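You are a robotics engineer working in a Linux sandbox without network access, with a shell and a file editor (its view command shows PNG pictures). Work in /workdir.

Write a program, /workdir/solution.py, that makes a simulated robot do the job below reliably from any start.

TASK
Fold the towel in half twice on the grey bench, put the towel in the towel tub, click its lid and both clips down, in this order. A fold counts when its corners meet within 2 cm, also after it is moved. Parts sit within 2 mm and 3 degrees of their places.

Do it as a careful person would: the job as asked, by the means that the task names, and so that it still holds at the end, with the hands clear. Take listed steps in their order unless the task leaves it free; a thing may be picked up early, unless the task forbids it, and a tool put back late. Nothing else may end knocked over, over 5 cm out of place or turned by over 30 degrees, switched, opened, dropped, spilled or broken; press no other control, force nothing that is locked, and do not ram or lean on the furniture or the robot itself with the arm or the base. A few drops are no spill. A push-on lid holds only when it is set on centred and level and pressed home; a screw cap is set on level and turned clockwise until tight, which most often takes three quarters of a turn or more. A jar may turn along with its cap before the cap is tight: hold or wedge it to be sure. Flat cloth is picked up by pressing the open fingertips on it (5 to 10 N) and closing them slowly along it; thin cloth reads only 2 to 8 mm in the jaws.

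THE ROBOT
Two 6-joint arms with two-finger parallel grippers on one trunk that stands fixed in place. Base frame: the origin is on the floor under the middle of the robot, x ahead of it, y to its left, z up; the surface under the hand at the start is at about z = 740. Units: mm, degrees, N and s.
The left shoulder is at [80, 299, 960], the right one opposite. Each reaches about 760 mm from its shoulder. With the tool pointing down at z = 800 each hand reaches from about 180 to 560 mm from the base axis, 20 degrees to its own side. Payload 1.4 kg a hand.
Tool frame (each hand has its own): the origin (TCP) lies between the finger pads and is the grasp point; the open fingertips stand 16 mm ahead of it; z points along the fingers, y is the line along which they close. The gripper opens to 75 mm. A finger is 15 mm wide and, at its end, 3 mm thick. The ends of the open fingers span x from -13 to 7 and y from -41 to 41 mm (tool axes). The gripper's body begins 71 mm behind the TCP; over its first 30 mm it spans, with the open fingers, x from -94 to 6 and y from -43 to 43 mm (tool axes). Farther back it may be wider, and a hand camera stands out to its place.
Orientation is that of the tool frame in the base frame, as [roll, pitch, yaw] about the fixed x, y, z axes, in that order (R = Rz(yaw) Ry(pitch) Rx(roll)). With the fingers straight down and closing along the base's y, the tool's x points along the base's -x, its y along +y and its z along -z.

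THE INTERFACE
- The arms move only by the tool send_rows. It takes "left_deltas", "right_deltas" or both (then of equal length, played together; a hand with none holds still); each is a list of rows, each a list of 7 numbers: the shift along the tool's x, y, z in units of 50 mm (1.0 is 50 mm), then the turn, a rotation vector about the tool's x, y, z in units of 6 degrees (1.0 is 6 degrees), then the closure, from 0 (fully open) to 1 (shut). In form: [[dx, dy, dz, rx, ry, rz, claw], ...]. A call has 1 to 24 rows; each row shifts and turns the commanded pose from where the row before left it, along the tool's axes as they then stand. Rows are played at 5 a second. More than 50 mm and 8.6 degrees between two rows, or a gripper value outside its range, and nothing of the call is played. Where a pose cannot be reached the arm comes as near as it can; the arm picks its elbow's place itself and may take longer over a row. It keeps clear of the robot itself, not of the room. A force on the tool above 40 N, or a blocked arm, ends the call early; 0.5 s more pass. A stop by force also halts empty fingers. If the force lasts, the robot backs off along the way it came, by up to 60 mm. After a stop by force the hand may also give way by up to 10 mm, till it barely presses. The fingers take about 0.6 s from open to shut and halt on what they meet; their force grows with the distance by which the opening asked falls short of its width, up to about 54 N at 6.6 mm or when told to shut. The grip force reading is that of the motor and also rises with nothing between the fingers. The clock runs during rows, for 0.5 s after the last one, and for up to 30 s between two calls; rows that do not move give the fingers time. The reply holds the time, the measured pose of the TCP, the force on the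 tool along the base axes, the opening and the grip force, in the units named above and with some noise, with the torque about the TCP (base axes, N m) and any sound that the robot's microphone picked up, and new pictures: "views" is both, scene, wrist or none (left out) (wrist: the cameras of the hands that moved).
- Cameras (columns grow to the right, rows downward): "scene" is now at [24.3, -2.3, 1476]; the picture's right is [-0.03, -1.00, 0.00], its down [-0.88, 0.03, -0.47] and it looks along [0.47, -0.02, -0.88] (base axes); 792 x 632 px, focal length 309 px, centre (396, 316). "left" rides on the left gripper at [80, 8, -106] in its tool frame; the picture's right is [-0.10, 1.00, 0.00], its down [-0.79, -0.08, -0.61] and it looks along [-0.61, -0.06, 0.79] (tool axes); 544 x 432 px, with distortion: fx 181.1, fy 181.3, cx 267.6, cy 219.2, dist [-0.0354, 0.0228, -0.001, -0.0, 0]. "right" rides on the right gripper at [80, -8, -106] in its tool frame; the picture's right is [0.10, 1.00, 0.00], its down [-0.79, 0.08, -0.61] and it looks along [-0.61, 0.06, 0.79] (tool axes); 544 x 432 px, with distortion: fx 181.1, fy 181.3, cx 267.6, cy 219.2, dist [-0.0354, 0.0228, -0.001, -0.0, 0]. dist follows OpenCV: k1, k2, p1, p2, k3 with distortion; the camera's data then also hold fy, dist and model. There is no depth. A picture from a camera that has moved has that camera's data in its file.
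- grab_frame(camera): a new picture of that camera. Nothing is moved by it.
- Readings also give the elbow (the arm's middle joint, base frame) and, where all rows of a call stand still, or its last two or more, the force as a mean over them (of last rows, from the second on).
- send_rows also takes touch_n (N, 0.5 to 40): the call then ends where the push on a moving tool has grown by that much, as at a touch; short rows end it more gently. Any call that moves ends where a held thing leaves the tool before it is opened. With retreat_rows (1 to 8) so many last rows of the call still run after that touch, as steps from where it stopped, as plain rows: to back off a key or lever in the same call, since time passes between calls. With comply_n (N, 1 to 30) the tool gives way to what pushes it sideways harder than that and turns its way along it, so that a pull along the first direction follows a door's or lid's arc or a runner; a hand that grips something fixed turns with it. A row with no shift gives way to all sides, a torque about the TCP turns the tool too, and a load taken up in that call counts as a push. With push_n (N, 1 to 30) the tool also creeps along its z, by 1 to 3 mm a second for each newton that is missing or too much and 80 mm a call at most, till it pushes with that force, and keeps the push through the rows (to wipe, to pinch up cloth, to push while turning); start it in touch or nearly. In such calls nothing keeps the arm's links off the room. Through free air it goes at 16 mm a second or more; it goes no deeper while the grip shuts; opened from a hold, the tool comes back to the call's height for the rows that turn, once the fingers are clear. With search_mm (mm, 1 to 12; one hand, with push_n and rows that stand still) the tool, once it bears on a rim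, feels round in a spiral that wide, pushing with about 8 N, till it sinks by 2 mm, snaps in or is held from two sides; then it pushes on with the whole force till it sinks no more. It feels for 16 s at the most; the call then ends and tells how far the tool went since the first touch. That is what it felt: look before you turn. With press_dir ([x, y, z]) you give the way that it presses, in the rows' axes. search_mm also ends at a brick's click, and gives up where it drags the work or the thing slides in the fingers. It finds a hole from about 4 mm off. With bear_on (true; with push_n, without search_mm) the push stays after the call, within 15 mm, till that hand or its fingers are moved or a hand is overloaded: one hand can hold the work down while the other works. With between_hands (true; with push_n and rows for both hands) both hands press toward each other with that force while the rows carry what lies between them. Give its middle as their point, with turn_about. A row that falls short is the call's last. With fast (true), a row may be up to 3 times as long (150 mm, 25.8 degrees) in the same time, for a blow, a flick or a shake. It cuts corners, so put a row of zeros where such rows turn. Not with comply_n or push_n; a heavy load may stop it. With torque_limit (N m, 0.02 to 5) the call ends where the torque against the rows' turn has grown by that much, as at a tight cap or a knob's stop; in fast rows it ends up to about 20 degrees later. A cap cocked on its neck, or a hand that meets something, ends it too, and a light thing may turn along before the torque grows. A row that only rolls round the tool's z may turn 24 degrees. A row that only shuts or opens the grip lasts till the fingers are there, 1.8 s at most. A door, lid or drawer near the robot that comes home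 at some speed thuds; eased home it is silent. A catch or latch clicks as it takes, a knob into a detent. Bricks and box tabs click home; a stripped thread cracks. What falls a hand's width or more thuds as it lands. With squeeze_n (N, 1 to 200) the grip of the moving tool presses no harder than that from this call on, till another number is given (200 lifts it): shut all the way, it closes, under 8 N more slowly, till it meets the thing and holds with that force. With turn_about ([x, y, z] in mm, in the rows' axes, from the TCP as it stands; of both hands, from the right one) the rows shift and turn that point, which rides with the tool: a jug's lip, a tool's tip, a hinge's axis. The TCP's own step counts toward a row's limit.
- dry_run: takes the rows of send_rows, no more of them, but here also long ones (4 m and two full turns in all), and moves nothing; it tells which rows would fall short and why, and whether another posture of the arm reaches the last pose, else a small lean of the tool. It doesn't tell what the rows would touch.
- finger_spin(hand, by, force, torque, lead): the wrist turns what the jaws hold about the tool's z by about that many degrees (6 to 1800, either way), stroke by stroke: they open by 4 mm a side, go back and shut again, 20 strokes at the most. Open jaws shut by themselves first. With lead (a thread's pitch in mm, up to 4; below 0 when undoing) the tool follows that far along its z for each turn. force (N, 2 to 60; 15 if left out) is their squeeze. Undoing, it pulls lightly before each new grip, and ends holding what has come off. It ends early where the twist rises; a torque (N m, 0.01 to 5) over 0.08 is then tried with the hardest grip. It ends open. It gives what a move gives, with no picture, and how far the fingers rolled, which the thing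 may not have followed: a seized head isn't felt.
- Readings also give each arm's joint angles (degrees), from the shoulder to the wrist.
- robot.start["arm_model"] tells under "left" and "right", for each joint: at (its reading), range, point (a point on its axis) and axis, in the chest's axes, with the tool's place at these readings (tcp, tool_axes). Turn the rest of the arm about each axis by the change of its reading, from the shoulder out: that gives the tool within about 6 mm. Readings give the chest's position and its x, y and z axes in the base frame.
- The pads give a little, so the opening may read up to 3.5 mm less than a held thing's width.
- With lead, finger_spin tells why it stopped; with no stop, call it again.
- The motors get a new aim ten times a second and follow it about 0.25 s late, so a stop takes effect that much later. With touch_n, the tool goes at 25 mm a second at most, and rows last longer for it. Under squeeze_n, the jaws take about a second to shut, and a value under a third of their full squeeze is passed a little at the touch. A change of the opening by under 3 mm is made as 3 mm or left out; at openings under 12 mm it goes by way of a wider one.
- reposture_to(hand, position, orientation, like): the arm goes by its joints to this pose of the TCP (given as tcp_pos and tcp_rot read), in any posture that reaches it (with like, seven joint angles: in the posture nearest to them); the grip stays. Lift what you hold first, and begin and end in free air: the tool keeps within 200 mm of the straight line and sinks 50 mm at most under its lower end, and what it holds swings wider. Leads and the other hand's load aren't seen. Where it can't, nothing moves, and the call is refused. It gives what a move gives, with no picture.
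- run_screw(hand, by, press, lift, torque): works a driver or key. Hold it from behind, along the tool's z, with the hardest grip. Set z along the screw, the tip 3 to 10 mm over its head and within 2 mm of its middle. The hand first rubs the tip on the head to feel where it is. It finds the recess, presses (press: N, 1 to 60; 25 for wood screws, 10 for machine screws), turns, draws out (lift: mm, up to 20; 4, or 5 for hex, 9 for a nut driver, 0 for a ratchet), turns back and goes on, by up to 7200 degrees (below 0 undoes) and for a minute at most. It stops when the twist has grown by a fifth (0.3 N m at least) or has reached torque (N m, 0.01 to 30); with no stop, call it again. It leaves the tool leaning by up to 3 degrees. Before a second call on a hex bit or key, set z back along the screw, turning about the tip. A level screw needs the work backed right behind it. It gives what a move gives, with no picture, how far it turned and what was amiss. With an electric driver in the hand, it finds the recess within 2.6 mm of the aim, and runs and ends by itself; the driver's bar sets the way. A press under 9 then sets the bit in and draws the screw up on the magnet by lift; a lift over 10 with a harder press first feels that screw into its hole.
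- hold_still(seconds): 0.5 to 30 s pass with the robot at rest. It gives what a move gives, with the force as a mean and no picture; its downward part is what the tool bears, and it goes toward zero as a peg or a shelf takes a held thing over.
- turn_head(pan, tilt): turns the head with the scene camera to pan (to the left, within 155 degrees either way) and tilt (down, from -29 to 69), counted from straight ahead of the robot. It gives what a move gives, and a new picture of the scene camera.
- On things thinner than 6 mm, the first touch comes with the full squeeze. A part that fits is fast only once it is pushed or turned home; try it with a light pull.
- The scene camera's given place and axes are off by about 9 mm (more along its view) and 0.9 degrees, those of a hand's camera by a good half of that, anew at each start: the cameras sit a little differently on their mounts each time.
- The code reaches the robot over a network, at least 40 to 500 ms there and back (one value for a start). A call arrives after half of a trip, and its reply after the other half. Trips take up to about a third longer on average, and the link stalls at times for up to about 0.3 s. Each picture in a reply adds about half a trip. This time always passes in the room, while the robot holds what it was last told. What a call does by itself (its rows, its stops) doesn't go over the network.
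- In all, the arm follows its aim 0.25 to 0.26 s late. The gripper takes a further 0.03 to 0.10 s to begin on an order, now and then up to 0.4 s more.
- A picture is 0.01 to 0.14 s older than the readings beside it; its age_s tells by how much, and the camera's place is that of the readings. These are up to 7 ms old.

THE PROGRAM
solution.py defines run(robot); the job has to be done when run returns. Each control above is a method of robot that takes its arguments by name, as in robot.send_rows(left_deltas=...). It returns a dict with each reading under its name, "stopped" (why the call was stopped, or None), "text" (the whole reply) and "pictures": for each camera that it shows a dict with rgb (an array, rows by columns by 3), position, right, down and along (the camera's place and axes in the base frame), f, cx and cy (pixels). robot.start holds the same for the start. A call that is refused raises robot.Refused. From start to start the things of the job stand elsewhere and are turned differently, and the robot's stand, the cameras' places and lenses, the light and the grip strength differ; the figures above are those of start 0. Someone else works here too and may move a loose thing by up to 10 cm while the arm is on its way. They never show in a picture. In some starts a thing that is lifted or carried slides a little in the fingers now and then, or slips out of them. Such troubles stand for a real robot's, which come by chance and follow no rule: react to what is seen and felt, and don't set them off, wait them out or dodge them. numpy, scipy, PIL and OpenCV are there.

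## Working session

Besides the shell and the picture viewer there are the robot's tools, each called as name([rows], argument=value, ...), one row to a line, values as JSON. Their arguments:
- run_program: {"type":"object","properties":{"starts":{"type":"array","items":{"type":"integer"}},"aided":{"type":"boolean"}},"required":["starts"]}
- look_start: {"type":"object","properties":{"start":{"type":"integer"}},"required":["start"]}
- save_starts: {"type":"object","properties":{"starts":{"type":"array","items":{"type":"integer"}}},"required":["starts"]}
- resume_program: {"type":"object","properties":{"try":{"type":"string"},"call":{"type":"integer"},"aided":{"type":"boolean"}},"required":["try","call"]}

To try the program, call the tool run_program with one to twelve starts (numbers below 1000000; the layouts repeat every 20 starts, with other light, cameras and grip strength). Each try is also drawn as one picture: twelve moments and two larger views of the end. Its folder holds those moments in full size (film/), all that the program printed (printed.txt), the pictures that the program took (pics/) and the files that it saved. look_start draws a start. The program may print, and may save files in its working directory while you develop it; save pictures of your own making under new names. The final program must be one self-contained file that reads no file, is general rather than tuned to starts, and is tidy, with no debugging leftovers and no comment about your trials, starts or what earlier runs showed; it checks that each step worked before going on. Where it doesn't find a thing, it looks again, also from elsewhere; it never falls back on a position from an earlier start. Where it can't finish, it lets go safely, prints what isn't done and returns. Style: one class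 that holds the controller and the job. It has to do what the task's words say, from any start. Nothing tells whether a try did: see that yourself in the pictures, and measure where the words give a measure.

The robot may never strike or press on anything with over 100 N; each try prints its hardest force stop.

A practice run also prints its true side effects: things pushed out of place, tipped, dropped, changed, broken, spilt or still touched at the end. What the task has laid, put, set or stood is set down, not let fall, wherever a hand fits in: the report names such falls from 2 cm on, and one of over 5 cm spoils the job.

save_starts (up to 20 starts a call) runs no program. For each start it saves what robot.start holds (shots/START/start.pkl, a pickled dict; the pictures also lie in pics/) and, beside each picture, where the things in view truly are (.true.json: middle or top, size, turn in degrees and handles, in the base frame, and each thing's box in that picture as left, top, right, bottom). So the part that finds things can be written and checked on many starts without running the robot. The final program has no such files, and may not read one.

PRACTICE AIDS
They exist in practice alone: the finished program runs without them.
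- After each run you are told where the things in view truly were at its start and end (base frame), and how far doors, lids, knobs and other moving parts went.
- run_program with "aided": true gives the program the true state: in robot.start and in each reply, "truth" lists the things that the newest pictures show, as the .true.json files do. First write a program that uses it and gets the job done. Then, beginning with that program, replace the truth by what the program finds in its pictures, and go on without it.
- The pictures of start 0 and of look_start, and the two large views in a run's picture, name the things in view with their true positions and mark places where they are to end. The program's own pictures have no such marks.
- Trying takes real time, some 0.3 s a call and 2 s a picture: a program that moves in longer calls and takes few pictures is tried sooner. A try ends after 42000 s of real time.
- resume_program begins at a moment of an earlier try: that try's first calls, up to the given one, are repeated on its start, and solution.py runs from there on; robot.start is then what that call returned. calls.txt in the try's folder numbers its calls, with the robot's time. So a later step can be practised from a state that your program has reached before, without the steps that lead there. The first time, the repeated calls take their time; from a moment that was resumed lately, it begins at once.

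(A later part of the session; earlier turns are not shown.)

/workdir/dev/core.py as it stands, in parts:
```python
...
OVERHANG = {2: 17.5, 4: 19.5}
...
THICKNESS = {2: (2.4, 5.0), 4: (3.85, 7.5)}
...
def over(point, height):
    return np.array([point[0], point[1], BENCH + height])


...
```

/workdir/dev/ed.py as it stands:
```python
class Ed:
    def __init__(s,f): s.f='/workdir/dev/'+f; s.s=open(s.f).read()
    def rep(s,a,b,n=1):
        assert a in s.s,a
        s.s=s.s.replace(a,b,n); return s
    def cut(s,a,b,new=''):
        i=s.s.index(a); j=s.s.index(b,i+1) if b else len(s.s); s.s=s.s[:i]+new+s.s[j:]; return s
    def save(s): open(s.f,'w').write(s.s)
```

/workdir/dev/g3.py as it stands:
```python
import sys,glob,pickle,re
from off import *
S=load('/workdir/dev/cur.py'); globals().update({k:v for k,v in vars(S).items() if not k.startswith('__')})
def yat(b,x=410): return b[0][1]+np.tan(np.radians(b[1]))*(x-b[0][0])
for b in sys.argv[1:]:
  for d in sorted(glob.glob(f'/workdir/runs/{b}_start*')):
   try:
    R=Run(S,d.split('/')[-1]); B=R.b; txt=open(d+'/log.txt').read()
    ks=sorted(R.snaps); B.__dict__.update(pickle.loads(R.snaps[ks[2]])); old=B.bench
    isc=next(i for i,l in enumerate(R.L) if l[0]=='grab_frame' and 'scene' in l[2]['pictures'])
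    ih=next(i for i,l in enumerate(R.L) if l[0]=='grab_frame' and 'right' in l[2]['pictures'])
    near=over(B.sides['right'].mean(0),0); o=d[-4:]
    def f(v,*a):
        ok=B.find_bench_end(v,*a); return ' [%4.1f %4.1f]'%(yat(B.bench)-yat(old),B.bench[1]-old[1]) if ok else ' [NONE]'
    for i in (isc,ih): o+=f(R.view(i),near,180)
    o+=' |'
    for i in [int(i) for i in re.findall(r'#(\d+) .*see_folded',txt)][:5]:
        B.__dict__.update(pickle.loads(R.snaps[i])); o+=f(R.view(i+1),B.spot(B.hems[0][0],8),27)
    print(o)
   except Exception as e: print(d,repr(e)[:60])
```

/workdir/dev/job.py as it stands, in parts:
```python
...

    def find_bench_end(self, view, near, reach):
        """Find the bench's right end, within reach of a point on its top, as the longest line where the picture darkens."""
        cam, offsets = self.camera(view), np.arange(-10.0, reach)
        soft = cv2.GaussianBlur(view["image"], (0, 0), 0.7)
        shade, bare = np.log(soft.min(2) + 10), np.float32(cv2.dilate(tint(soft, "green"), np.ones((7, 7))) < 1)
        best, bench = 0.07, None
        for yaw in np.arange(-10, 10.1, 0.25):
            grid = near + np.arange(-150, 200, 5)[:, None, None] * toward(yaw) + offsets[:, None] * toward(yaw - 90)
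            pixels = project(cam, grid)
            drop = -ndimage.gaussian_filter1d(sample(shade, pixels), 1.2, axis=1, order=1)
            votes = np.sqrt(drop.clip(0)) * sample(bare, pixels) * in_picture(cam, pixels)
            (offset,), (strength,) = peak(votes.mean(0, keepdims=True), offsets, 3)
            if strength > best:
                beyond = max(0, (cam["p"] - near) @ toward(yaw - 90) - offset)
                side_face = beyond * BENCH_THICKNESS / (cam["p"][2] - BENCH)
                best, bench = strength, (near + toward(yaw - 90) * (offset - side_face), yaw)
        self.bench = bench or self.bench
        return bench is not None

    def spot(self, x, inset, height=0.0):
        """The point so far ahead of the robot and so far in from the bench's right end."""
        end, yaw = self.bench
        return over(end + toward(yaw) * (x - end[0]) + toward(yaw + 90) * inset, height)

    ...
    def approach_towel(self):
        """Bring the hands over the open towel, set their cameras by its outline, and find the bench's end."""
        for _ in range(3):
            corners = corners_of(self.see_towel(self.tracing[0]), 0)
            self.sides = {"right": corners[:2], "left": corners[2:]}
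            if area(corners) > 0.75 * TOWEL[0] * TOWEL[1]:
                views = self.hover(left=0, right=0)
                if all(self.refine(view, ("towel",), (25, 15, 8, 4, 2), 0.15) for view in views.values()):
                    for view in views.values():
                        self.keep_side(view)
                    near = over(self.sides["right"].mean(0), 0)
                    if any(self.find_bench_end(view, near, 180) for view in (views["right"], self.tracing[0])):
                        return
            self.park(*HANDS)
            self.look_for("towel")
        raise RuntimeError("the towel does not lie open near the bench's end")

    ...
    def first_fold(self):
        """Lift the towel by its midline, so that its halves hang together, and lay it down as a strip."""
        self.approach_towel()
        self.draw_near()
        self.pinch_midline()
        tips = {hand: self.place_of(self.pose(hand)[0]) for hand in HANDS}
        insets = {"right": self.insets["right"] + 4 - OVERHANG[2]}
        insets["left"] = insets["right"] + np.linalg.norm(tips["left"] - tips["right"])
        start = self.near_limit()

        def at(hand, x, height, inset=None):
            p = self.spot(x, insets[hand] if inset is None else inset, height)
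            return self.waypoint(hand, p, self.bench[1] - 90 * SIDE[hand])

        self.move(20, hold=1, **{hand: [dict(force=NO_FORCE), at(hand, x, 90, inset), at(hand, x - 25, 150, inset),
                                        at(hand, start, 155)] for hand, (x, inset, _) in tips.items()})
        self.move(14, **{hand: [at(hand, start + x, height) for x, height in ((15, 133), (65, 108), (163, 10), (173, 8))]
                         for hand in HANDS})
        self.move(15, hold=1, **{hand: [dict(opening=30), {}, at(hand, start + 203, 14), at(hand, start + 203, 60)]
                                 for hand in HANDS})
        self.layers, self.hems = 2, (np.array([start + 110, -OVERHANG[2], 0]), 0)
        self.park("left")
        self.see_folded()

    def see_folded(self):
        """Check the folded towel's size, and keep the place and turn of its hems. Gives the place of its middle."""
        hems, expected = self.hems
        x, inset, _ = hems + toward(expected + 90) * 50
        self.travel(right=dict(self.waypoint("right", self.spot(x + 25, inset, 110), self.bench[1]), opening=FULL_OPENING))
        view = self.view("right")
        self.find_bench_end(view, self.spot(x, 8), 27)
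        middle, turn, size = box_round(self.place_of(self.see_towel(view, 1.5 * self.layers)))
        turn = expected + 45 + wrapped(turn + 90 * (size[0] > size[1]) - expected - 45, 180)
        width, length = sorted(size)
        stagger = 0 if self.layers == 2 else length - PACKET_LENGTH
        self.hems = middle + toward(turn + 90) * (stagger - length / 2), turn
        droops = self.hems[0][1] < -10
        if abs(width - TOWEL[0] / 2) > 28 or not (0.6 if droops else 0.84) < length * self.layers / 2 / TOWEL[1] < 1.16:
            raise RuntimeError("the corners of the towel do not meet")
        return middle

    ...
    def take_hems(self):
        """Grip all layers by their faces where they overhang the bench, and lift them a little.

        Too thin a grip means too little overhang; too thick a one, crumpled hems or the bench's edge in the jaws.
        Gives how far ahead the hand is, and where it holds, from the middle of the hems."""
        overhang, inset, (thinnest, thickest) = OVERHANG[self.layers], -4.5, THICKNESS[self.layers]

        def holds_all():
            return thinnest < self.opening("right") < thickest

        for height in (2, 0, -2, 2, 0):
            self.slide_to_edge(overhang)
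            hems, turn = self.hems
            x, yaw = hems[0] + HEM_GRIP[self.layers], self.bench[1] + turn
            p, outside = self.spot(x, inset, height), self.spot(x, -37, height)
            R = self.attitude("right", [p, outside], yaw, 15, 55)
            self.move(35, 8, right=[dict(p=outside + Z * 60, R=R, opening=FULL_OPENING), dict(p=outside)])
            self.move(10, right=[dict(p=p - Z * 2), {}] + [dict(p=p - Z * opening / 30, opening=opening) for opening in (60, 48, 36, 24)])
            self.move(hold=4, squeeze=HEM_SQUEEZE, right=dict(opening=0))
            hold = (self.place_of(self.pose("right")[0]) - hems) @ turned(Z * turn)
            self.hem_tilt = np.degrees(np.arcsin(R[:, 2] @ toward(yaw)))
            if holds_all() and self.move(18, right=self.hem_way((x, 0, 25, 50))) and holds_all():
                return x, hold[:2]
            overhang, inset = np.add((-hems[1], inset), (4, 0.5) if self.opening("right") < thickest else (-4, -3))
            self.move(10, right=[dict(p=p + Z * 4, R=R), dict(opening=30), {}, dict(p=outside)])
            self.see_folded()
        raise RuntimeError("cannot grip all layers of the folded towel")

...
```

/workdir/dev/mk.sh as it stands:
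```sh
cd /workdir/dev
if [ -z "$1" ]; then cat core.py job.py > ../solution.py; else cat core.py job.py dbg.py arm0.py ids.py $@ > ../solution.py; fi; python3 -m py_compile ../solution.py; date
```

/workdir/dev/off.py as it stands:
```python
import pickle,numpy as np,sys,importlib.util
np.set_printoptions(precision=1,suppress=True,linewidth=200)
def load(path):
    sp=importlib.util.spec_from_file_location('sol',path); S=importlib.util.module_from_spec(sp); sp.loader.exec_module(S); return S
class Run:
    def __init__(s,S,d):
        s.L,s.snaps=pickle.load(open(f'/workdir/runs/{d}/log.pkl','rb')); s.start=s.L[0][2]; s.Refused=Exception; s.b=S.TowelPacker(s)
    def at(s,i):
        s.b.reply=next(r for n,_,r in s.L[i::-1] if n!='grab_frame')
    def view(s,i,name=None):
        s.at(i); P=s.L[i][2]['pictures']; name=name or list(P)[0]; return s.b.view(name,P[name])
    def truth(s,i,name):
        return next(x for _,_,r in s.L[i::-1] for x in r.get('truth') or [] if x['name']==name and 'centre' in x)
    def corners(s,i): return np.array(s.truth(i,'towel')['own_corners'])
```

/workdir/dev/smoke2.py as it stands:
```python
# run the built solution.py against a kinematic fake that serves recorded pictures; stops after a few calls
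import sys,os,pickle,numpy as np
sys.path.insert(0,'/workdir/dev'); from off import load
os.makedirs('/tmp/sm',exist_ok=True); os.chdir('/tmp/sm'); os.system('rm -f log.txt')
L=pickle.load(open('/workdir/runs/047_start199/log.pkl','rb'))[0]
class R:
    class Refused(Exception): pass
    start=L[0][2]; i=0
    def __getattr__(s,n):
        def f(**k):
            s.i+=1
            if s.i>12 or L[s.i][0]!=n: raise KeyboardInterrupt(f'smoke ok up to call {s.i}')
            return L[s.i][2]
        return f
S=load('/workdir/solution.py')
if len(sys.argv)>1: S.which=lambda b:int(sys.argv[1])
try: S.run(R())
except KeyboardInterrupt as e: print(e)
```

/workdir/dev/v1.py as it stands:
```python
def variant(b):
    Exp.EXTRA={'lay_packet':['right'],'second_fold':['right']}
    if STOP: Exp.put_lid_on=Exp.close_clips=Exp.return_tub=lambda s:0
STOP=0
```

View /workdir/pics/z.png

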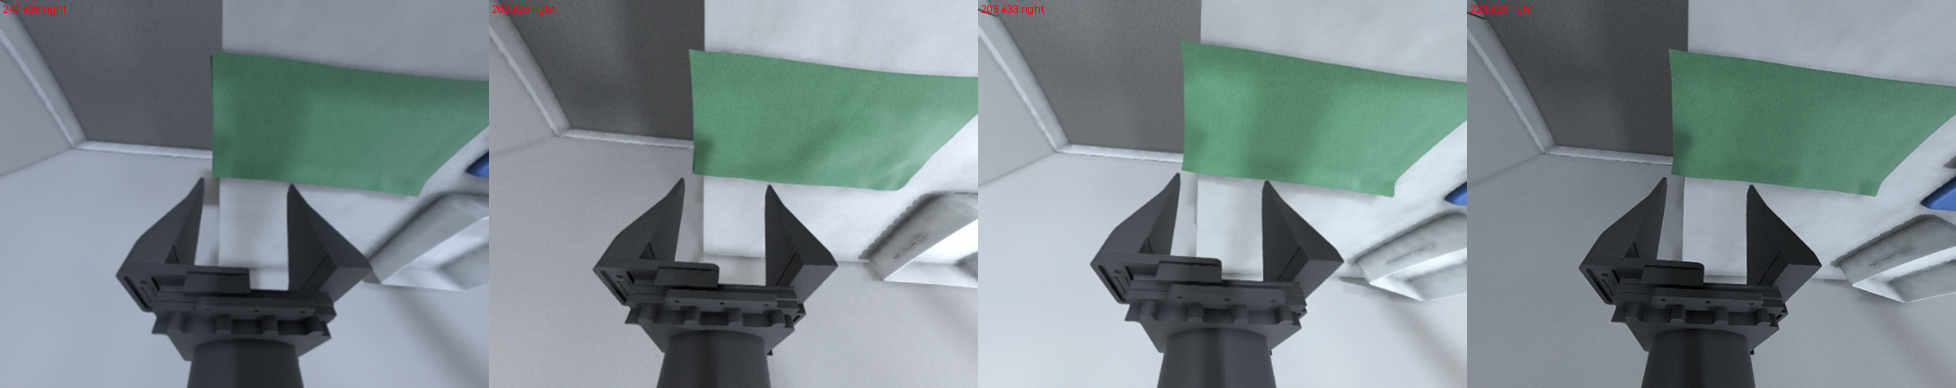

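```bash
cd /workdir/dev; cat > e79.py <<'E'
from ed import Ed
e=Ed('job.py')
e.rep('def find_bench_end(self, view, near, reach):','def find_bench_end(self, view, near, reach, yaws):')
e.rep('''        best, bench = 0.07, None
        for yaw in np.arange(-10, 10.1, 0.25):
''','''        best, bench = 0.06, None
        for yaw in yaws:
''')
e.rep('''                    near = over(self.sides["right"].mean(0), 0)
                    if any(self.find_bench_end(view, near, 180) for view in (views["right"], self.tracing[0])):
''','''                    near, yaws = over(self.sides["right"].mean(0), 0), np.arange(-10, 10.1, 0.25)
                    if any(self.find_bench_end(view, near, 180, yaws) for view in (views["right"], self.tracing[0])):
''')
e.rep('self.find_bench_end(view, self.spot(x, 8), 27)','self.find_bench_end(view, self.spot(x, 4), 20, [self.bench[1]])')
e.save()
E
python3 e79.py; cat core.py job.py | sed 's/self.bench = bench or self.bench/self.bench = bench or self.bench; self.best=best/' > cur.py
sed -i "s/near,180)/near,180,np.arange(-10,10.1,1))/; s/B.spot(B.hems\[0\]\[0\],8),27)/B.spot(B.hems[0][0],4),20,[B.bench[1]])/; s/B.bench\[1\]-old\[1\])/B.best)/; s/%4.1f %4.1f/%4.1f %.2f/" g3.py; python3 g3.py 053 052 048 074 077 2>&1 | cut -c1-170
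```

```text
t240 [-0.3 0.33] [ 0.3 0.35] | [-3.4 0.14] [-3.0 0.13] [-2.1 0.15]
t241 [-1.0 0.35] [ 0.5 0.36] | [-2.8 0.16] [-2.2 0.13] [-1.4 0.15]
t242 [ 0.6 0.26] [ 1.0 0.37] |
t244 [-0.1 0.29] [-0.2 0.32] | [-3.4 0.13] [-1.7 0.13] [-1.7 0.13] [-3.2 0.13]
t245 [-0.9 0.34] [ 0.1 0.33] | [-2.1 0.14] [-1.5 0.12] [-0.4 0.14]
t246 [-0.9 0.35] [ 0.5 0.42] | [-0.3 0.16] [ 0.6 0.16] [ 0.5 0.17] [ 1.8 0.17] [ 0.0 0.17]
t247 [-3.2 0.13] [ 0.1 0.30] | [-2.0 0.09] [-1.5 0.09] [-1.5 0.11] [-0.6 0.10]
t249 [-1.2 0.34] [ 0.5 0.37] | [-2.6 0.16] [-1.5 0.16] [-0.8 0.16]
t250 [-1.3 0.13] [-0.5 0.35] | [-4.9 0.12] [-4.9 0.14] [-4.3 0.15] [-3.8 0.16] [-2.4 0.14]
/workdir/runs/053_start253 IndexError('list index out of range')
t258 [-0.0 0.30] [ 1.3 0.40] | [-1.3 0.11] [-0.2 0.18] [-0.0 0.12] [-1.0 0.13]
t259 [-0.5 0.33] [ 0.4 0.36] | [-4.8 0.14] [-0.8 0.15] [-2.9 0.15]
t222 [-0.5 0.29] [ 0.8 0.34] | [-0.4 0.12] [ 0.1 0.12] [-3.4 0.12] [ 1.0 0.11] [-0.3 0.11]
t223 [ 0.8 0.27] [ 1.7 0.43] | [-0.9 0.14] [-0.8 0.17] [ 0.6 0.14]
t224 [ 0.0 0.32] [-0.3 0.36] | [-3.2 0.16] [-1.1 0.15] [-1.9 0.15]
t225 [-0.7 0.41] [ 0.5 0.34] | [-5.0 0.16] [-2.4 0.16] [-3.1 0.16] [-4.6 0.16]
t226 [-0.1 0.36] [ 0.7 0.38] | [-2.1 0.17] [-2.1 0.17] [-1.1 0.17] [-0.2 0.18] [-2.0 0.17]
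t227 [-0.2 0.28] [ 0.7 0.39] | [-1.0 0.15] [ 0.6 0.15] [ 0.7 0.16] [-1.1 0.16]
t230 [-2.2 0.11] [-0.1 0.40] | [-4.8 0.11] [-1.2 0.12] [-3.4 0.12]
t233 [ 0.2 0.38] [ 0.2 0.34] | [-4.9 0.16] [-4.4 0.16] [-1.8 0.16] [-3.5 0.16] [-4.4 0.16]
t234 [ 0.0 0.36] [-0.0 0.40] | [-2.9 0.16] [-1.2 0.17] [-1.6 0.17]
t236 [-0.8 0.18] [ 0.2 0.35] | [-3.0 0.11] [ 1.8 0.10] [-1.6 0.12]
t237 [ 0.2 0.20] [-0.6 0.25] | [-4.3 0.09] [-0.5 0.12] [-2.5 0.10]
t238 [-0.1 0.37] [ 0.3 0.41] | [-2.2 0.14] [-0.7 0.20] [-1.1 0.14]
t200 [-0.6 0.30] [ 0.4 0.33] | [-1.5 0.13] [-1.9 0.12] [-0.2 0.13]
t201 [-0.9 0.27] [ 0.7 0.35] | [-1.5 0.12] [-2.3 0.11] [-0.1 0.12] [-1.6 0.12]
t202 [-0.1 0.30] [ 0.7 0.39] | [-1.2 0.13] [-1.8 0.13] [ 0.4 0.14]
t203 [-1.5 0.14] [ 0.3 0.37] | [-0.7 0.09] [-0.5 0.08] [-2.6 0.12] [ 0.2 0.09] [-0.8 0.09]
t205 [-0.9 0.40] [ 0.8 0.39] | [-1.1 0.16] [ 0.9 0.17] [ 0.6 0.16]
t208 [ 0.5 0.28] [-0.2 0.26] | [-3.3 0.15] [-1.5 0.14] [-2.2 0.14]
t209 [-1.7 0.33] [ 0.6 0.36] | [-1.6 0.13] [-1.7 0.14] [-1.9 0.14] [ 0.1 0.13] [-2.0 0.14]
t211 [ 0.1 0.18] [ 1.1 0.37] | [-1.6 0.12] [-1.4 0.13] [ 0.2 0.13]
t212 [-1.1 0.27] [ 0.3 0.38] | [-7.1 0.14] [-2.2 0.12] [-6.0 0.15] [-7.4 0.14]
t215 [-1.8 0.28] [-2.3 0.38] | [-3.7 0.14] [-1.4 0.17] [-1.0 0.13]
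t217 [-0.1 0.33] [ 0.3 0.29] | [-2.6 0.14] [ 0.6 0.13] [-1.2 0.14]
t219 [-0.9 0.25] [-0.2 0.32] | [-3.1 0.12] [ 0.0 0.14] [-1.7 0.13]
t282 [-0.4 0.34] [ 1.0 0.36] | [-0.9 0.14] [-1.6 0.13] [ 0.3 0.13] [-0.7 0.14] [-0.9 0.13]
t283 [-1.3 0.24] [ 1.1 0.42] | [-3.1 0.15] [-1.8 0.17] [-1.9 0.16]
t284 [ 0.5 0.33] [ 0.2 0.34] | [-3.3 0.15] [-2.3 0.14] [-1.3 0.15] [-1.3 0.14] [-3.0 0.15]
t287 [ 0.5 0.23] [-0.0 0.32] | [-1.0 0.12] [-0.7 0.11] [ 0.0 0.12] [ 0.1 0.13] [-0.8 0.12]
t289 [-1.5 0.35] [ 1.4 0.36] | [-2.8 0.16] [-1.7 0.16] [-1.1 0.16]
t290 [-3.7 0.10] [ 0.8 0.37] | [-4.5 0.13] [-1.5 0.13] [-2.8 0.14]
t293 [-0.8 0.34] [ 0.3 0.36] | [-3.7 0.17] [-1.4 0.16] [-2.1 0.16] [-3.3 0.16]
t294 [-0.4 0.22] [ 0.3 0.35] | [-3.9 0.12] [-2.4 0.13] [-2.6 0.12]
t295 [ 0.1 0.30] [ 0.8 0.42] | [-2.5 0.15] [ 0.2 0.16] [-0.9 0.16]
t297 [-0.1 0.28] [-0.3 0.31] | [-4.0 0.15] [-1.3 0.15] [-2.0 0.15]
t298 [-0.6 0.40] [ 0.7 0.43] | [-3.7 0.17] [-1.0 0.22] [-1.9 0.17]
t299 [-1.1 0.38] [ 0.6 0.37] | [-4.7 0.17] [-2.0 0.17] [-3.2 0.18]
t300 [-1.4 0.19] [-0.3 0.30] | [-2.3 0.14] [-2.1 0.11] [-0.1 0.12]
t301 [ 0.4 0.25] [ 0.6 0.34] | [-2.1 0.12] [ 0.2 0.10] [-0.5 0.12] [-1.3 0.13]
t302 [ 0.8 0.27] [ 0.9 0.33] | [-2.2 0.09] [-2.7 0.11] [-0.5 0.10] [-1.9 0.10]
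t305 [-0.5 0.42] [ 0.4 0.38] | [-1.8 0.18] [ 1.4 0.16] [-0.2 0.18]
t306 [-0.3 0.22] [ 0.4 0.32] | [ 0.5 0.12] [-0.6 0.13] [ 1.7 0.13]
t307 [-0.8 0.28] [ 0.1 0.34] | [-0.5 0.13] [ 0.0 0.14] [-0.0 0.14] [ 0.9 0.14]
/workdir/runs/077_start308 TypeError("'NoneType' object is not subscriptable")
t309 [-1.8 0.41] [ 0.7 0.38] | [-2.7 0.16] [-2.4 0.19] [-1.3 0.17]
t311 [-1.3 0.23] [-0.3 0.39] | [-2.2 0.13] [-1.3 0.14] [-0.3 0.14]
t312 [-0.3 0.31] [-0.2 0.32] | [-7.1 0.14] [-1.6 0.13] [-4.9 0.14] [-6.3 0.15] [-7.3 0.13]
t313 [-0.7 0.31] [-0.1 0.29] | [-3.8 0.15] [-1.2 0.13] [-2.8 0.15] [-3.6 0.15]
t316 [-1.1 0.19] [ 0.3 0.36] | [-1.6 0.12] [ 0.6 0.10] [-0.0 0.12]
```

```bash
cd /workdir/dev; cat > e80.py <<'E'
from ed import Ed
e=Ed('job.py')
e.rep('self.insets["right"] + 4 - OVERHANG[2]','self.insets["right"] + 1.5 - OVERHANG[2]')
e.rep('OVERHANG[self.layers], -4.5, THICKNESS','OVERHANG[self.layers], -4.0, THICKNESS')
e.save()
E
python3 e80.py; cp core.py core_078.py; cp job.py job_078.py; sh mk.sh v1.py; python3 smoke2.py 2>&1 | tail -5; cat n2.py | head -30
```

```text
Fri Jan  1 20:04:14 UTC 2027
smoke ok up to call 13
# new second fold: spreads and offsets of the upper half (ahead = toward the corners, out = toward the hems)
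import sys,re,glob,pickle,numpy as np
from scipy.spatial.distance import pdist
print('start lie | F1 | folded spread (side out) | turned | in tub | end | grips z/opening | slides')
for b in sys.argv[1:]:
  for d in sorted(glob.glob(f'/workdir/runs/{b}_start*'),key=lambda d:int(d.split('start')[1])):
    if not glob.glob(d+'/log.pkl'): continue
    s=int(d.split('start')[1]); L=pickle.load(open(d+'/log.pkl','rb'))[0]; txt=open(d+'/log.txt').read()
    def T(i,n='towel'): return next(x for _,_,r in L[i::-1] for x in r.get('truth') or [] if x['name']==n)
    def I(n): return [int(m) for m in re.findall(r'#(\d+) t\d+ r\d+ %s '%n,txt)]
    if not I('second_fold'): print(s,'-'); continue
    along=s%20 in(5,6,7,8,11,13,14,15); c=np.array(T(I('first_fold')[-1])['own_corners']); k=I('second_fold')[-1]
    o='%4d %s | %2d %2d'%(s,'xa'[along],np.linalg.norm(c[0]-c[1]),np.linalg.norm(c[2]-c[3]))
    for i,M in zip([k,*[i for i in I('slide_folded') if i>k][-1:],*I('lay_packet')[-1:]],(((-1,0),(0,1)),((1,0),(0,-1)),((0,1),(-1,0)) if along else ((1,0),(0,1)))):
        c=np.array(T(i)['own_corners']); h=np.array(M)@(c[0]+c[1]-c[2]-c[3])[:2]/2; o+=' | %2d (%3.0f %3.0f)'%(pdist(c).max(),*h)
    t=T(len(L)-1); o+=' | %2d top %d'%(pdist(np.array(t['own_corners'])).max(),t['top_z']-740)
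    o+=' | '+' '.join('%.0f/%s'%(float(z),w) for z,w in re.findall(r'take_hems +r\(\S+ \S+ (\S+)\) e\d+ o(\S+)',txt) if float(w)<20 and float(z)<17)
    print(o,'|',sum(i<k for i in I('slide_folded'))//2,sum(i>k for i in I('slide_folded'))//2,'pinches',len(re.findall(r'see_pinch \(left \(.*\) \d\.\d',txt)))
```

run_program(starts=[308,312,323,324,330,332,333,334,335,337,338,339], aided=true)

```text
start 308: the program ran to its end; ended at 266 s after 123 calls; force stops 0; side effects: none; picture: runs/078_start308/film.png
truly, at the start (base frame, mm): towel middle [413.0, -111.0, 742.0], its own corners [[268.0, -286.0, 743.0], [549.0, -289.0, 741.0], [564.0, 62.0, 741.0], [269.0, 67.0, 741.0]], 94% lying open; grey bench top [469.0, 300.0, 740.0], turned -90.0 degrees; towel tub top [602.0, 266.0, 744.0], turned -3.0 degrees; towel tub middle [602.0, 266.0, 769.0], turned -3.0 degrees; blue tub lid middle [335.0, 210.0, 758.0], turned -97.0 degrees; crumpled t-shirt middle [372.0, 495.0, 770.0], its own corners (two of the hem, then the upper outer ends) [[295.0, 515.0, 742.0], [361.0, 466.0, 744.0], [360.0, 409.0, 741.0], [317.0, 584.0, 741.0]], the middle of its top edge [471.0, 470.0, 749.0], 18% lying open; right tub clip middle [319.0, 79.0, 754.0], turned to 99.9 degrees (shut 0.0, open 100.0); left tub clip middle [351.0, 342.0, 754.0], turned to 99.9 degrees (shut 0.0, open 100.0); folded orange t-shirt middle [372.0, 785.0, 771.0], turned -89.0 degrees; folded orange t-shirt middle [381.0, 778.0, 750.0], turned -91.0 degrees
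truly, at the end (base frame, mm): grey bench top [469.0, 300.0, 740.0], turned -90.0 degrees; towel tub middle [591.0, 260.0, 769.0], turned -3.0 degrees; blue tub lid middle [591.0, 260.0, 808.0], turned -3.0 degrees; crumpled t-shirt middle [372.0, 495.0, 770.0], its own corners (two of the hem, then the upper outer ends) [[295.0, 515.0, 742.0], [361.0, 466.0, 744.0], [360.0, 409.0, 741.0], [317.0, 584.0, 741.0]], the middle of its top edge [471.0, 470.0, 749.0], 18% lying open; folded orange t-shirt middle [372.0, 785.0, 771.0], turned -89.0 degrees; folded orange t-shirt middle [381.0, 778.0, 750.0], turned -91.0 degrees; left tub clip middle [471.0, 267.0, 785.0], turned to -0.0 degrees (shut 0.0, open 100.0)
truly, parts that move: right tub clip turns from 0 (shut) to 100 (open) degrees: 99.9 at the start, -0 to 99.9 on the way, -0 at the end; left tub clip turns from 0 (shut) to 100 (open) degrees: 99.9 at the start, -0 to 99.9 on the way, -0 at the end
The towel lies folded in the tub, and the lid and both clips are down.

start 312: the program ran to its end; ended at 271 s after 129 calls; force stops 0; side effects: none; picture: runs/078_start312/film.png
truly, at the start (base frame, mm): towel middle [360.0, -105.0, 742.0], its own corners [[204.0, -270.0, 743.0], [483.0, -292.0, 741.0], [522.0, 57.0, 741.0], [228.0, 82.0, 741.0]], 94% lying open; grey bench top [469.0, 350.0, 740.0], turned -90.0 degrees; towel tub top [602.0, 313.0, 744.0], turned -81.0 degrees; towel tub middle [602.0, 313.0, 769.0], turned -81.0 degrees; blue tub lid middle [350.0, 229.0, 758.0], turned -92.0 degrees; left tub clip middle [355.0, 362.0, 754.0], turned to 99.9 degrees (shut 0.0, open 100.0); right tub clip middle [345.0, 97.0, 754.0], turned to 99.9 degrees (shut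 0.0, open 100.0); crumpled t-shirt middle [372.0, 545.0, 770.0], its own corners (two of the hem, then the upper outer ends) [[295.0, 565.0, 742.0], [361.0, 516.0, 744.0], [360.0, 459.0, 741.0], [317.0, 634.0, 741.0]], the middle of its top edge [471.0, 520.0, 749.0], 18% lying open
truly, at the end (base frame, mm): grey bench top [469.0, 350.0, 740.0], turned -90.0 degrees; towel tub middle [586.0, 317.0, 769.0], turned -81.0 degrees; blue tub lid middle [586.0, 317.0, 808.0], turned -81.0 degrees; crumpled t-shirt middle [372.0, 545.0, 770.0], its own corners (two of the hem, then the upper outer ends) [[295.0, 565.0, 742.0], [361.0, 516.0, 744.0], [360.0, 459.0, 741.0], [317.0, 634.0, 741.0]], the middle of its top edge [471.0, 520.0, 749.0], 18% lying open; folded orange t-shirt middle [372.0, 835.0, 771.0], turned -89.0 degrees; folded orange t-shirt middle [381.0, 828.0, 750.0], turned -91.0 degrees; left tub clip middle [566.0, 436.0, 785.0], turned to -0.0 degrees (shut 0.0, open 100.0)
truly, parts that move: left tub clip turns from 0 (shut) to 100 (open) degrees: 99.9 at the start, -0 to 99.9 on the way, -0 at the end; right tub clip turns from 0 (shut) to 100 (open) degrees: 99.9 at the start, -0 to 99.9 on the way, -0 at the end
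The towel lies folded in the tub, and the lid and both clips are down.

start 323: the program ran to its end; ended at 266 s after 123 calls; force stops 0; side effects: none; picture: runs/078_start323/film.png
truly, at the start (base frame, mm): towel middle [463.0, -212.0, 742.0], its own corners [[319.0, -388.0, 743.0], [600.0, -389.0, 741.0], [613.0, -38.0, 741.0], [318.0, -35.0, 741.0]], 95% lying open; grey bench top [519.0, 250.0, 740.0], turned -90.0 degrees; towel tub top [652.0, 154.0, 744.0], turned 69.0 degrees; towel tub middle [652.0, 154.0, 769.0], turned 69.0 degrees; blue tub lid middle [389.0, 155.0, 758.0], turned -90.0 degrees; left tub clip middle [389.0, 288.0, 754.0], turned to 99.9 degrees (shut 0.0, open 100.0); right tub clip middle [389.0, 22.0, 754.0], turned to 99.9 degrees (shut 0.0, open 100.0); crumpled t-shirt middle [422.0, 445.0, 770.0], its own corners (two of the hem, then the upper outer ends) [[345.0, 465.0, 742.0], [411.0, 416.0, 744.0], [410.0, 359.0, 741.0], [367.0, 534.0, 741.0]], the middle of its top edge [521.0, 420.0, 749.0], 18% lying open
truly, at the end (base frame, mm): grey bench top [519.0, 250.0, 740.0], turned -90.0 degrees; towel tub middle [651.0, 134.0, 769.0], turned 68.0 degrees; blue tub lid middle [651.0, 134.0, 808.0], turned -112.0 degrees; crumpled t-shirt middle [422.0, 445.0, 770.0], its own corners (two of the hem, then the upper outer ends) [[345.0, 465.0, 742.0], [411.0, 416.0, 744.0], [410.0, 359.0, 741.0], [367.0, 534.0, 741.0]], the middle of its top edge [521.0, 420.0, 749.0], 18% lying open; folded orange t-shirt middle [422.0, 735.0, 771.0], turned -89.0 degrees; folded orange t-shirt middle [431.0, 728.0, 750.0], turned -91.0 degrees
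truly, parts that move: left tub clip turns from 0 (shut) to 100 (open) degrees: 99.9 at the start, -0 to 99.9 on the way, -0 at the end; right tub clip turns from 0 (shut) to 100 (open) degrees: 99.9 at the start, -0 to 99.9 on the way, -0 at the end; mailer front wall turns from 90 (shut) to 0 (open) degrees: 0 at the start, 0 to 0 on the way, 0 at the end
The towel lies folded in the tub, and the lid and both clips are down.

start 324: the program ran to its end; ended at 261 s after 120 calls; force stops 0; side effects: none; picture: runs/078_start324/film.png
truly, at the start (base frame, mm): towel middle [389.0, -155.0, 742.0], its own corners [[247.0, -332.0, 743.0], [527.0, -331.0, 741.0], [538.0, 20.0, 741.0], [243.0, 21.0, 741.0]], 95% lying open; grey bench top [469.0, 300.0, 740.0], turned -90.0 degrees; towel tub top [599.0, 161.0, 744.0], turned 96.0 degrees; towel tub middle [599.0, 161.0, 769.0], turned 96.0 degrees; blue tub lid middle [336.0, 170.0, 758.0], turned -86.0 degrees; right tub clip middle [345.0, 38.0, 754.0], turned to 99.9 degrees (shut 0.0, open 100.0); left tub clip middle [328.0, 303.0, 754.0], turned to 99.9 degrees (shut 0.0, open 100.0); crumpled t-shirt middle [372.0, 495.0, 770.0], its own corners (two of the hem, then the upper outer ends) [[295.0, 515.0, 742.0], [361.0, 466.0, 744.0], [360.0, 409.0, 741.0], [317.0, 584.0, 741.0]], the middle of its top edge [471.0, 470.0, 749.0], 18% lying open
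truly, at the end (base frame, mm): grey bench top [469.0, 300.0, 740.0], turned -90.0 degrees; towel tub middle [588.0, 164.0, 769.0], turned 97.0 degrees; blue tub lid middle [588.0, 164.0, 808.0], turned -83.0 degrees; crumpled t-shirt middle [372.0, 495.0, 770.0], its own corners (two of the hem, then the upper outer ends) [[295.0, 515.0, 742.0], [361.0, 466.0, 744.0], [360.0, 409.0, 741.0], [317.0, 584.0, 741.0]], the middle of its top edge [471.0, 470.0, 749.0], 18% lying open; folded orange t-shirt middle [372.0, 785.0, 771.0], turned -89.0 degrees; folded orange t-shirt middle [381.0, 778.0, 750.0], turned -91.0 degrees
truly, parts that move: right tub clip turns from 0 (shut) to 100 (open) degrees: 99.9 at the start, -0 to 99.9 on the way, -0 at the end; left tub clip turns from 0 (shut) to 100 (open) degrees: 99.9 at the start, -0 to 99.9 on the way, -0 at the end
The towel lies folded in the tub, and the lid and both clips are down.

start 330: the program ran to its end; ended at 316 s after 132 calls; force stops 0; side effects: none; picture: runs/078_start330/film.png
truly, at the start (base frame, mm): towel middle [401.0, -167.0, 742.0], its own corners [[258.0, -343.0, 743.0], [539.0, -343.0, 741.0], [550.0, 8.0, 741.0], [255.0, 10.0, 741.0]], 93% lying open; grey bench top [469.0, 300.0, 740.0], turned -90.0 degrees; towel tub top [584.0, 193.0, 744.0], turned 93.0 degrees; towel tub middle [584.0, 193.0, 769.0], turned 93.0 degrees; blue tub lid middle [340.0, 162.0, 758.0], turned -87.0 degrees; left tub clip middle [334.0, 294.0, 754.0], turned to 99.9 degrees (shut 0.0, open 100.0); right tub clip middle [347.0, 30.0, 754.0], turned to 99.9 degrees (shut 0.0, open 100.0); crumpled t-shirt middle [372.0, 495.0, 770.0], its own corners (two of the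 hem, then the upper outer ends) [[295.0, 515.0, 742.0], [361.0, 466.0, 744.0], [360.0, 409.0, 741.0], [317.0, 584.0, 741.0]], the middle of its top edge [471.0, 470.0, 749.0], 18% lying open
truly, at the end (base frame, mm): grey bench top [469.0, 300.0, 740.0], turned -90.0 degrees; towel tub middle [570.0, 192.0, 769.0], turned 93.0 degrees; blue tub lid middle [570.0, 192.0, 808.0], turned -87.0 degrees; crumpled t-shirt middle [372.0, 495.0, 770.0], its own corners (two of the hem, then the upper outer ends) [[295.0, 515.0, 742.0], [361.0, 466.0, 744.0], [360.0, 409.0, 741.0], [317.0, 584.0, 741.0]], the middle of its top edge [471.0, 470.0, 749.0], 18% lying open; folded orange t-shirt middle [372.0, 785.0, 771.0], turned -89.0 degrees; folded orange t-shirt middle [381.0, 778.0, 750.0], turned -91.0 degrees; left tub clip middle [563.0, 313.0, 785.0], turned to -0.0 degrees (shut 0.0, open 100.0)
truly, parts that move: left tub clip turns from 0 (shut) to 100 (open) degrees: 99.9 at the start, -0 to 99.9 on the way, -0 at the end; right tub clip turns from 0 (shut) to 100 (open) degrees: 99.9 at the start, -0 to 99.9 on the way, -0 at the end
The towel lies folded in the tub, and the lid and both clips are down.

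start 332: the program ran to its end; ended at 328 s after 129 calls; force stops 0; side effects: none; picture: runs/078_start332/film.png
truly, at the start (base frame, mm): towel middle [360.0, -105.0, 742.0], its own corners [[204.0, -270.0, 743.0], [483.0, -292.0, 741.0], [522.0, 57.0, 741.0], [228.0, 82.0, 741.0]], 94% lying open; grey bench top [469.0, 350.0, 740.0], turned -90.0 degrees; towel tub top [602.0, 313.0, 744.0], turned -81.0 degrees; towel tub middle [602.0, 313.0, 769.0], turned -81.0 degrees; blue tub lid middle [350.0, 229.0, 758.0], turned -92.0 degrees; right tub clip middle [345.0, 97.0, 754.0], turned to 99.9 degrees (shut 0.0, open 100.0); left tub clip middle [355.0, 362.0, 754.0], turned to 99.9 degrees (shut 0.0, open 100.0); crumpled t-shirt middle [372.0, 545.0, 770.0], its own corners (two of the hem, then the upper outer ends) [[295.0, 565.0, 742.0], [361.0, 516.0, 744.0], [360.0, 459.0, 741.0], [317.0, 634.0, 741.0]], the middle of its top edge [471.0, 520.0, 749.0], 18% lying open
truly, at the end (base frame, mm): grey bench top [469.0, 350.0, 740.0], turned -90.0 degrees; towel tub middle [581.0, 321.0, 769.0], turned -81.0 degrees; blue tub lid middle [581.0, 321.0, 808.0], turned -80.0 degrees; crumpled t-shirt middle [372.0, 545.0, 770.0], its own corners (two of the hem, then the upper outer ends) [[295.0, 565.0, 742.0], [361.0, 516.0, 744.0], [360.0, 459.0, 741.0], [317.0, 634.0, 741.0]], the middle of its top edge [471.0, 520.0, 749.0], 18% lying open; folded orange t-shirt middle [372.0, 835.0, 771.0], turned -89.0 degrees; folded orange t-shirt middle [381.0, 828.0, 750.0], turned -91.0 degrees; left tub clip middle [561.0, 440.0, 785.0], turned to -0.0 degrees (shut 0.0, open 100.0)
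truly, parts that move: right tub clip turns from 0 (shut) to 100 (open) degrees: 99.9 at the start, -0 to 99.9 on the way, -0 at the end; left tub clip turns from 0 (shut) to 100 (open) degrees: 99.9 at the start, -0 to 99.9 on the way, -0 at the end
The towel lies folded in the tub, and the lid and both clips are down.

start 333: the program ran to its end; ended at 291 s after 130 calls; force stops 0; side effects: none; picture: runs/078_start333/film.png
truly, at the start (base frame, mm): towel middle [405.0, -31.0, 742.0], its own corners [[252.0, -199.0, 743.0], [532.0, -215.0, 741.0], [564.0, 135.0, 741.0], [270.0, 153.0, 741.0]], 94% lying open; grey bench top [519.0, 400.0, 740.0], turned -90.0 degrees; towel tub top [643.0, 328.0, 744.0], turned -7.0 degrees; towel tub middle [643.0, 328.0, 769.0], turned -7.0 degrees; blue tub lid middle [387.0, 296.0, 758.0], turned -92.0 degrees; right tub clip middle [382.0, 163.0, 754.0], turned to 99.9 degrees (shut 0.0, open 100.0); left tub clip middle [392.0, 428.0, 754.0], turned to 99.9 degrees (shut 0.0, open 100.0); crumpled t-shirt middle [422.0, 595.0, 770.0], its own corners (two of the hem, then the upper outer ends) [[345.0, 615.0, 742.0], [411.0, 566.0, 744.0], [410.0, 509.0, 741.0], [367.0, 684.0, 741.0]], the middle of its top edge [521.0, 570.0, 749.0], 18% lying open
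truly, at the end (base frame, mm): grey bench top [519.0, 400.0, 740.0], turned -90.0 degrees; towel tub middle [629.0, 328.0, 769.0], turned -7.0 degrees; blue tub lid middle [629.0, 328.0, 808.0], turned -7.0 degrees; crumpled t-shirt middle [422.0, 595.0, 770.0], its own corners (two of the hem, then the upper outer ends) [[345.0, 615.0, 742.0], [411.0, 566.0, 744.0], [410.0, 509.0, 741.0], [367.0, 684.0, 741.0]], the middle of its top edge [521.0, 570.0, 749.0], 18% lying open; left tub clip middle [509.0, 343.0, 785.0], turned to -0.0 degrees (shut 0.0, open 100.0); folded orange t-shirt middle [422.0, 885.0, 771.0], turned -89.0 degrees; folded orange t-shirt middle [431.0, 878.0, 750.0], turned -91.0 degrees
truly, parts that move: right tub clip turns from 0 (shut) to 100 (open) degrees: 99.9 at the start, -0 to 99.9 on the way, -0 at the end; left tub clip turns from 0 (shut) to 100 (open) degrees: 99.9 at the start, -0 to 99.9 on the way, -0 at the end; mailer right front ear turns from 90 (shut) to 0 (open) degrees: -0 at the start, -0 to -0 on the way, -0 at the end; mailer front wall turns from 90 (shut) to 0 (open) degrees: 0 at the start, 0 to 0 on the way, 0 at the end
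The towel lies folded in the tub, and the lid and both clips are down.

start 334: the program ran to its end; ended at 320 s after 146 calls; force stops 0; side effects: none; picture: runs/078_start334/film.png
truly, at the start (base frame, mm): towel middle [414.0, -149.0, 742.0], its own corners [[266.0, -321.0, 743.0], [546.0, -330.0, 741.0], [569.0, 21.0, 741.0], [274.0, 32.0, 741.0]], 94% lying open; grey bench top [519.0, 300.0, 740.0], turned -90.0 degrees; towel tub top [643.0, 203.0, 744.0], turned -171.0 degrees; towel tub middle [643.0, 203.0, 769.0], turned -171.0 degrees; blue tub lid middle [380.0, 209.0, 758.0], turned -91.0 degrees; right tub clip middle [378.0, 76.0, 754.0], turned to 99.9 degrees (shut 0.0, open 100.0); left tub clip middle [383.0, 341.0, 754.0], turned to 99.9 degrees (shut 0.0, open 100.0); crumpled t-shirt middle [422.0, 495.0, 770.0], its own corners (two of the hem, then the upper outer ends) [[345.0, 515.0, 742.0], [411.0, 466.0, 744.0], [410.0, 409.0, 741.0], [367.0, 584.0, 741.0]], the middle of its top edge [521.0, 470.0, 749.0], 18% lying open
truly, at the end (base frame, mm): grey bench top [519.0, 300.0, 740.0], turned -90.0 degrees; towel tub middle [634.0, 197.0, 769.0], turned -171.0 degrees; blue tub lid middle [634.0, 197.0, 808.0], turned 9.0 degrees; crumpled t-shirt middle [422.0, 495.0, 770.0], its own corners (two of the hem, then the upper outer ends) [[345.0, 515.0, 742.0], [411.0, 466.0, 744.0], [410.0, 409.0, 741.0], [367.0, 584.0, 741.0]], the middle of its top edge [521.0, 470.0, 749.0], 18% lying open; folded orange t-shirt middle [422.0, 785.0, 771.0], turned -89.0 degrees; folded orange t-shirt middle [431.0, 778.0, 750.0], turned -91.0 degrees
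truly, parts that move: right tub clip turns from 0 (shut) to 100 (open) degrees: 99.9 at the start, -0 to 99.9 on the way, -0 at the end; left tub clip turns from 0 (shut) to 100 (open) degrees: 99.9 at the start, -0 to 99.9 on the way, -0 at the end; mailer right front ear turns from 90 (shut) to 0 (open) degrees: -0 at the start, -0 to -0 on the way, -0 at the end; mailer front wall turns from 90 (shut) to 0 (open) degrees: 0 at the start, 0 to 0 on the way, 0 at the end
The towel lies folded in the tub, and the lid and both clips are down.

start 335: the program ran to its end; ended at 295 s after 128 calls; force stops 0; side effects: none; picture: runs/078_start335/film.png
truly, at the start (base frame, mm): towel middle [518.0, -155.0, 742.0], its own corners [[375.0, -332.0, 743.0], [656.0, -332.0, 741.0], [667.0, 20.0, 741.0], [372.0, 21.0, 741.0]], 94% lying open; grey bench top [569.0, 300.0, 740.0], turned -90.0 degrees; towel tub top [696.0, 251.0, 744.0], turned 6.0 degrees; towel tub middle [696.0, 251.0, 769.0], turned 6.0 degrees; blue tub lid middle [429.0, 185.0, 758.0], turned -84.0 degrees; right tub clip middle [442.0, 53.0, 754.0], turned to 99.9 degrees (shut 0.0, open 100.0); crumpled t-shirt middle [472.0, 495.0, 770.0], its own corners (two of the hem, then the upper outer ends) [[395.0, 515.0, 742.0], [461.0, 466.0, 744.0], [460.0, 409.0, 741.0], [417.0, 584.0, 741.0]], the middle of its top edge [571.0, 470.0, 749.0], 18% lying open; left tub clip middle [416.0, 316.0, 754.0], turned to 99.9 degrees (shut 0.0, open 100.0); folded orange t-shirt middle [472.0, 785.0, 771.0], turned -89.0 degrees; folded orange t-shirt middle [481.0, 778.0, 750.0], turned -91.0 degrees
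truly, at the end (base frame, mm): grey bench top [569.0, 300.0, 740.0], turned -90.0 degrees; towel tub middle [686.0, 246.0, 769.0], turned 7.0 degrees; blue tub lid middle [686.0, 246.0, 808.0], turned 6.0 degrees; crumpled t-shirt middle [472.0, 495.0, 770.0], its own corners (two of the hem, then the upper outer ends) [[395.0, 515.0, 742.0], [461.0, 466.0, 744.0], [460.0, 409.0, 741.0], [417.0, 584.0, 741.0]], the middle of its top edge [571.0, 470.0, 749.0], 18% lying open; folded orange t-shirt middle [472.0, 785.0, 771.0], turned -89.0 degrees; folded orange t-shirt middle [481.0, 778.0, 750.0], turned -91.0 degrees
truly, parts that move: right tub clip turns from 0 (shut) to 100 (open) degrees: 99.9 at the start, -0 to 99.9 on the way, -0 at the end; left tub clip turns from 0 (shut) to 100 (open) degrees: 99.9 at the start, -0 to 99.9 on the way, -0 at the end; mailer right front ear turns from 90 (shut) to 0 (open) degrees: -0 at the start, -0 to -0 on the way, -0 at the end; mailer front wall turns from 90 (shut) to 0 (open) degrees: 0 at the start, 0 to 0 on the way, 0 at the end
The towel lies folded in the tub, and the lid and both clips are down.

start 337: the program ran to its end; ended at 277 s after 128 calls; force stops 0; side effects: none; picture: runs/078_start337/film.png
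truly, at the start (base frame, mm): towel middle [428.0, -167.0, 742.0], its own corners [[268.0, -328.0, 743.0], [547.0, -357.0, 741.0], [594.0, -9.0, 741.0], [301.0, 23.0, 741.0]], 94% lying open; grey bench top [469.0, 250.0, 740.0], turned -90.0 degrees; towel tub top [607.0, 186.0, 744.0], turned -84.0 degrees; towel tub middle [607.0, 186.0, 769.0], turned -84.0 degrees; blue tub lid middle [346.0, 156.0, 758.0], turned -89.0 degrees; crumpled t-shirt middle [372.0, 445.0, 770.0], its own corners (two of the hem, then the upper outer ends) [[295.0, 465.0, 742.0], [361.0, 416.0, 744.0], [360.0, 359.0, 741.0], [317.0, 534.0, 741.0]], the middle of its top edge [471.0, 420.0, 749.0], 18% lying open; left tub clip middle [343.0, 288.0, 754.0], turned to 99.9 degrees (shut 0.0, open 100.0); right tub clip middle [349.0, 23.0, 754.0], turned to 99.9 degrees (shut 0.0, open 100.0); folded orange t-shirt middle [372.0, 735.0, 771.0], turned -89.0 degrees; folded orange t-shirt middle [381.0, 728.0, 750.0], turned -91.0 degrees
truly, at the end (base frame, mm): grey bench top [469.0, 250.0, 740.0], turned -90.0 degrees; towel tub middle [596.0, 184.0, 769.0], turned -83.0 degrees; blue tub lid middle [596.0, 184.0, 808.0], turned -83.0 degrees; crumpled t-shirt middle [372.0, 445.0, 770.0], its own corners (two of the hem, then the upper outer ends) [[295.0, 465.0, 742.0], [361.0, 416.0, 744.0], [360.0, 359.0, 741.0], [317.0, 534.0, 741.0]], the middle of its top edge [471.0, 420.0, 749.0], 18% lying open; folded orange t-shirt middle [372.0, 735.0, 771.0], turned -89.0 degrees; folded orange t-shirt middle [381.0, 728.0, 750.0], turned -91.0 degrees
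truly, parts that move: left tub clip turns from 0 (shut) to 100 (open) degrees: 99.9 at the start, -0 to 99.9 on the way, -0 at the end; right tub clip turns from 0 (shut) to 100 (open) degrees: 99.9 at the start, -0 to 99.9 on the way, -0 at the end
The towel lies folded in the tub, and the lid and both clips are down.

start 338: the program ran to its end; ended at 270 s after 128 calls; force stops 0; side effects: none; picture: runs/078_start338/film.png
truly, at the start (base frame, mm): towel middle [460.0, -4.0, 742.0], its own corners [[305.0, -170.0, 743.0], [585.0, -190.0, 741.0], [621.0, 160.0, 741.0], [327.0, 182.0, 741.0]], 94% lying open; grey bench top [519.0, 450.0, 740.0], turned -90.0 degrees; towel tub top [646.0, 409.0, 744.0], turned -101.0 degrees; towel tub middle [646.0, 409.0, 769.0], turned -101.0 degrees; blue tub lid middle [390.0, 349.0, 758.0], turned -89.0 degrees; right tub clip middle [392.0, 216.0, 754.0], turned to 99.9 degrees (shut 0.0, open 100.0); left tub clip middle [388.0, 482.0, 754.0], turned to 99.9 degrees (shut 0.0, open 100.0); crumpled t-shirt middle [422.0, 645.0, 770.0], its own corners (two of the hem, then the upper outer ends) [[345.0, 665.0, 742.0], [411.0, 616.0, 744.0], [410.0, 559.0, 741.0], [367.0, 734.0, 741.0]], the middle of its top edge [521.0, 620.0, 749.0], 18% lying open
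truly, at the end (base frame, mm): grey bench top [519.0, 450.0, 740.0], turned -90.0 degrees; towel tub middle [644.0, 404.0, 769.0], turned -101.0 degrees; blue tub lid middle [644.0, 404.0, 808.0], turned -101.0 degrees; crumpled t-shirt middle [422.0, 645.0, 770.0], its own corners (two of the hem, then the upper outer ends) [[345.0, 665.0, 742.0], [411.0, 616.0, 744.0], [410.0, 559.0, 741.0], [367.0, 734.0, 741.0]], the middle of its top edge [521.0, 620.0, 749.0], 18% lying open
truly, parts that move: right tub clip turns from 0 (shut) to 100 (open) degrees: 99.9 at the start, -0 to 99.9 on the way, -0 at the end; left tub clip turns from 0 (shut) to 100 (open) degrees: 99.9 at the start, -0 to 99.9 on the way, -0 at the end; mailer right front ear turns from 90 (shut) to 0 (open) degrees: -0 at the start, -0 to -0 on the way, -0 at the end; mailer front wall turns from 90 (shut) to 0 (open) degrees: 0 at the start, 0 to 0 on the way, 0 at the end
The towel lies folded in the tub, and the lid and both clips are down.

start 339: the program ran to its end; ended at 311 s after 133 calls; force stops 0; side effects: none; picture: runs/078_start339/film.png
truly, at the start (base frame, mm): towel middle [370.0, -190.0, 742.0], its own corners [[233.0, -372.0, 743.0], [513.0, -362.0, 741.0], [513.0, -11.0, 741.0], [218.0, -19.0, 741.0]], 94% lying open; grey bench top [469.0, 250.0, 740.0], turned -90.0 degrees; towel tub top [620.0, 154.0, 744.0], turned -92.0 degrees; towel tub middle [620.0, 154.0, 769.0], turned -92.0 degrees; blue tub lid middle [355.0, 149.0, 758.0], turned -92.0 degrees; crumpled t-shirt middle [372.0, 445.0, 770.0], its own corners (two of the hem, then the upper outer ends) [[295.0, 465.0, 742.0], [361.0, 416.0, 744.0], [360.0, 359.0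, 741.0], [317.0, 534.0, 741.0]], the middle of its top edge [471.0, 420.0, 749.0], 18% lying open; left tub clip middle [359.0, 282.0, 754.0], turned to 99.9 degrees (shut 0.0, open 100.0); right tub clip middle [351.0, 17.0, 754.0], turned to 99.9 degrees (shut 0.0, open 100.0); folded orange t-shirt middle [372.0, 735.0, 771.0], turned -89.0 degrees; folded orange t-shirt middle [381.0, 728.0, 750.0], turned -91.0 degrees
truly, at the end (base frame, mm): grey bench top [469.0, 250.0, 740.0], turned -90.0 degrees; towel tub middle [607.0, 148.0, 769.0], turned -91.0 degrees; blue tub lid middle [607.0, 148.0, 808.0], turned -92.0 degrees; crumpled t-shirt middle [372.0, 445.0, 770.0], its own corners (two of the hem, then the upper outer ends) [[295.0, 465.0, 742.0], [361.0, 416.0, 744.0], [360.0, 359.0, 741.0], [317.0, 534.0, 741.0]], the middle of its top edge [471.0, 420.0, 749.0], 18% lying open; folded orange t-shirt middle [372.0, 735.0, 771.0], turned -89.0 degrees; folded orange t-shirt middle [381.0, 728.0, 750.0], turned -91.0 degrees
truly, parts that move: left tub clip turns from 0 (shut) to 100 (open) degrees: 99.9 at the start, -0 to 99.9 on the way, -0 at the end; right tub clip turns from 0 (shut) to 100 (open) degrees: 99.9 at the start, -0 to 99.9 on the way, -0 at the end
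The towel lies folded in the tub, and the lid and both clips are down.
```

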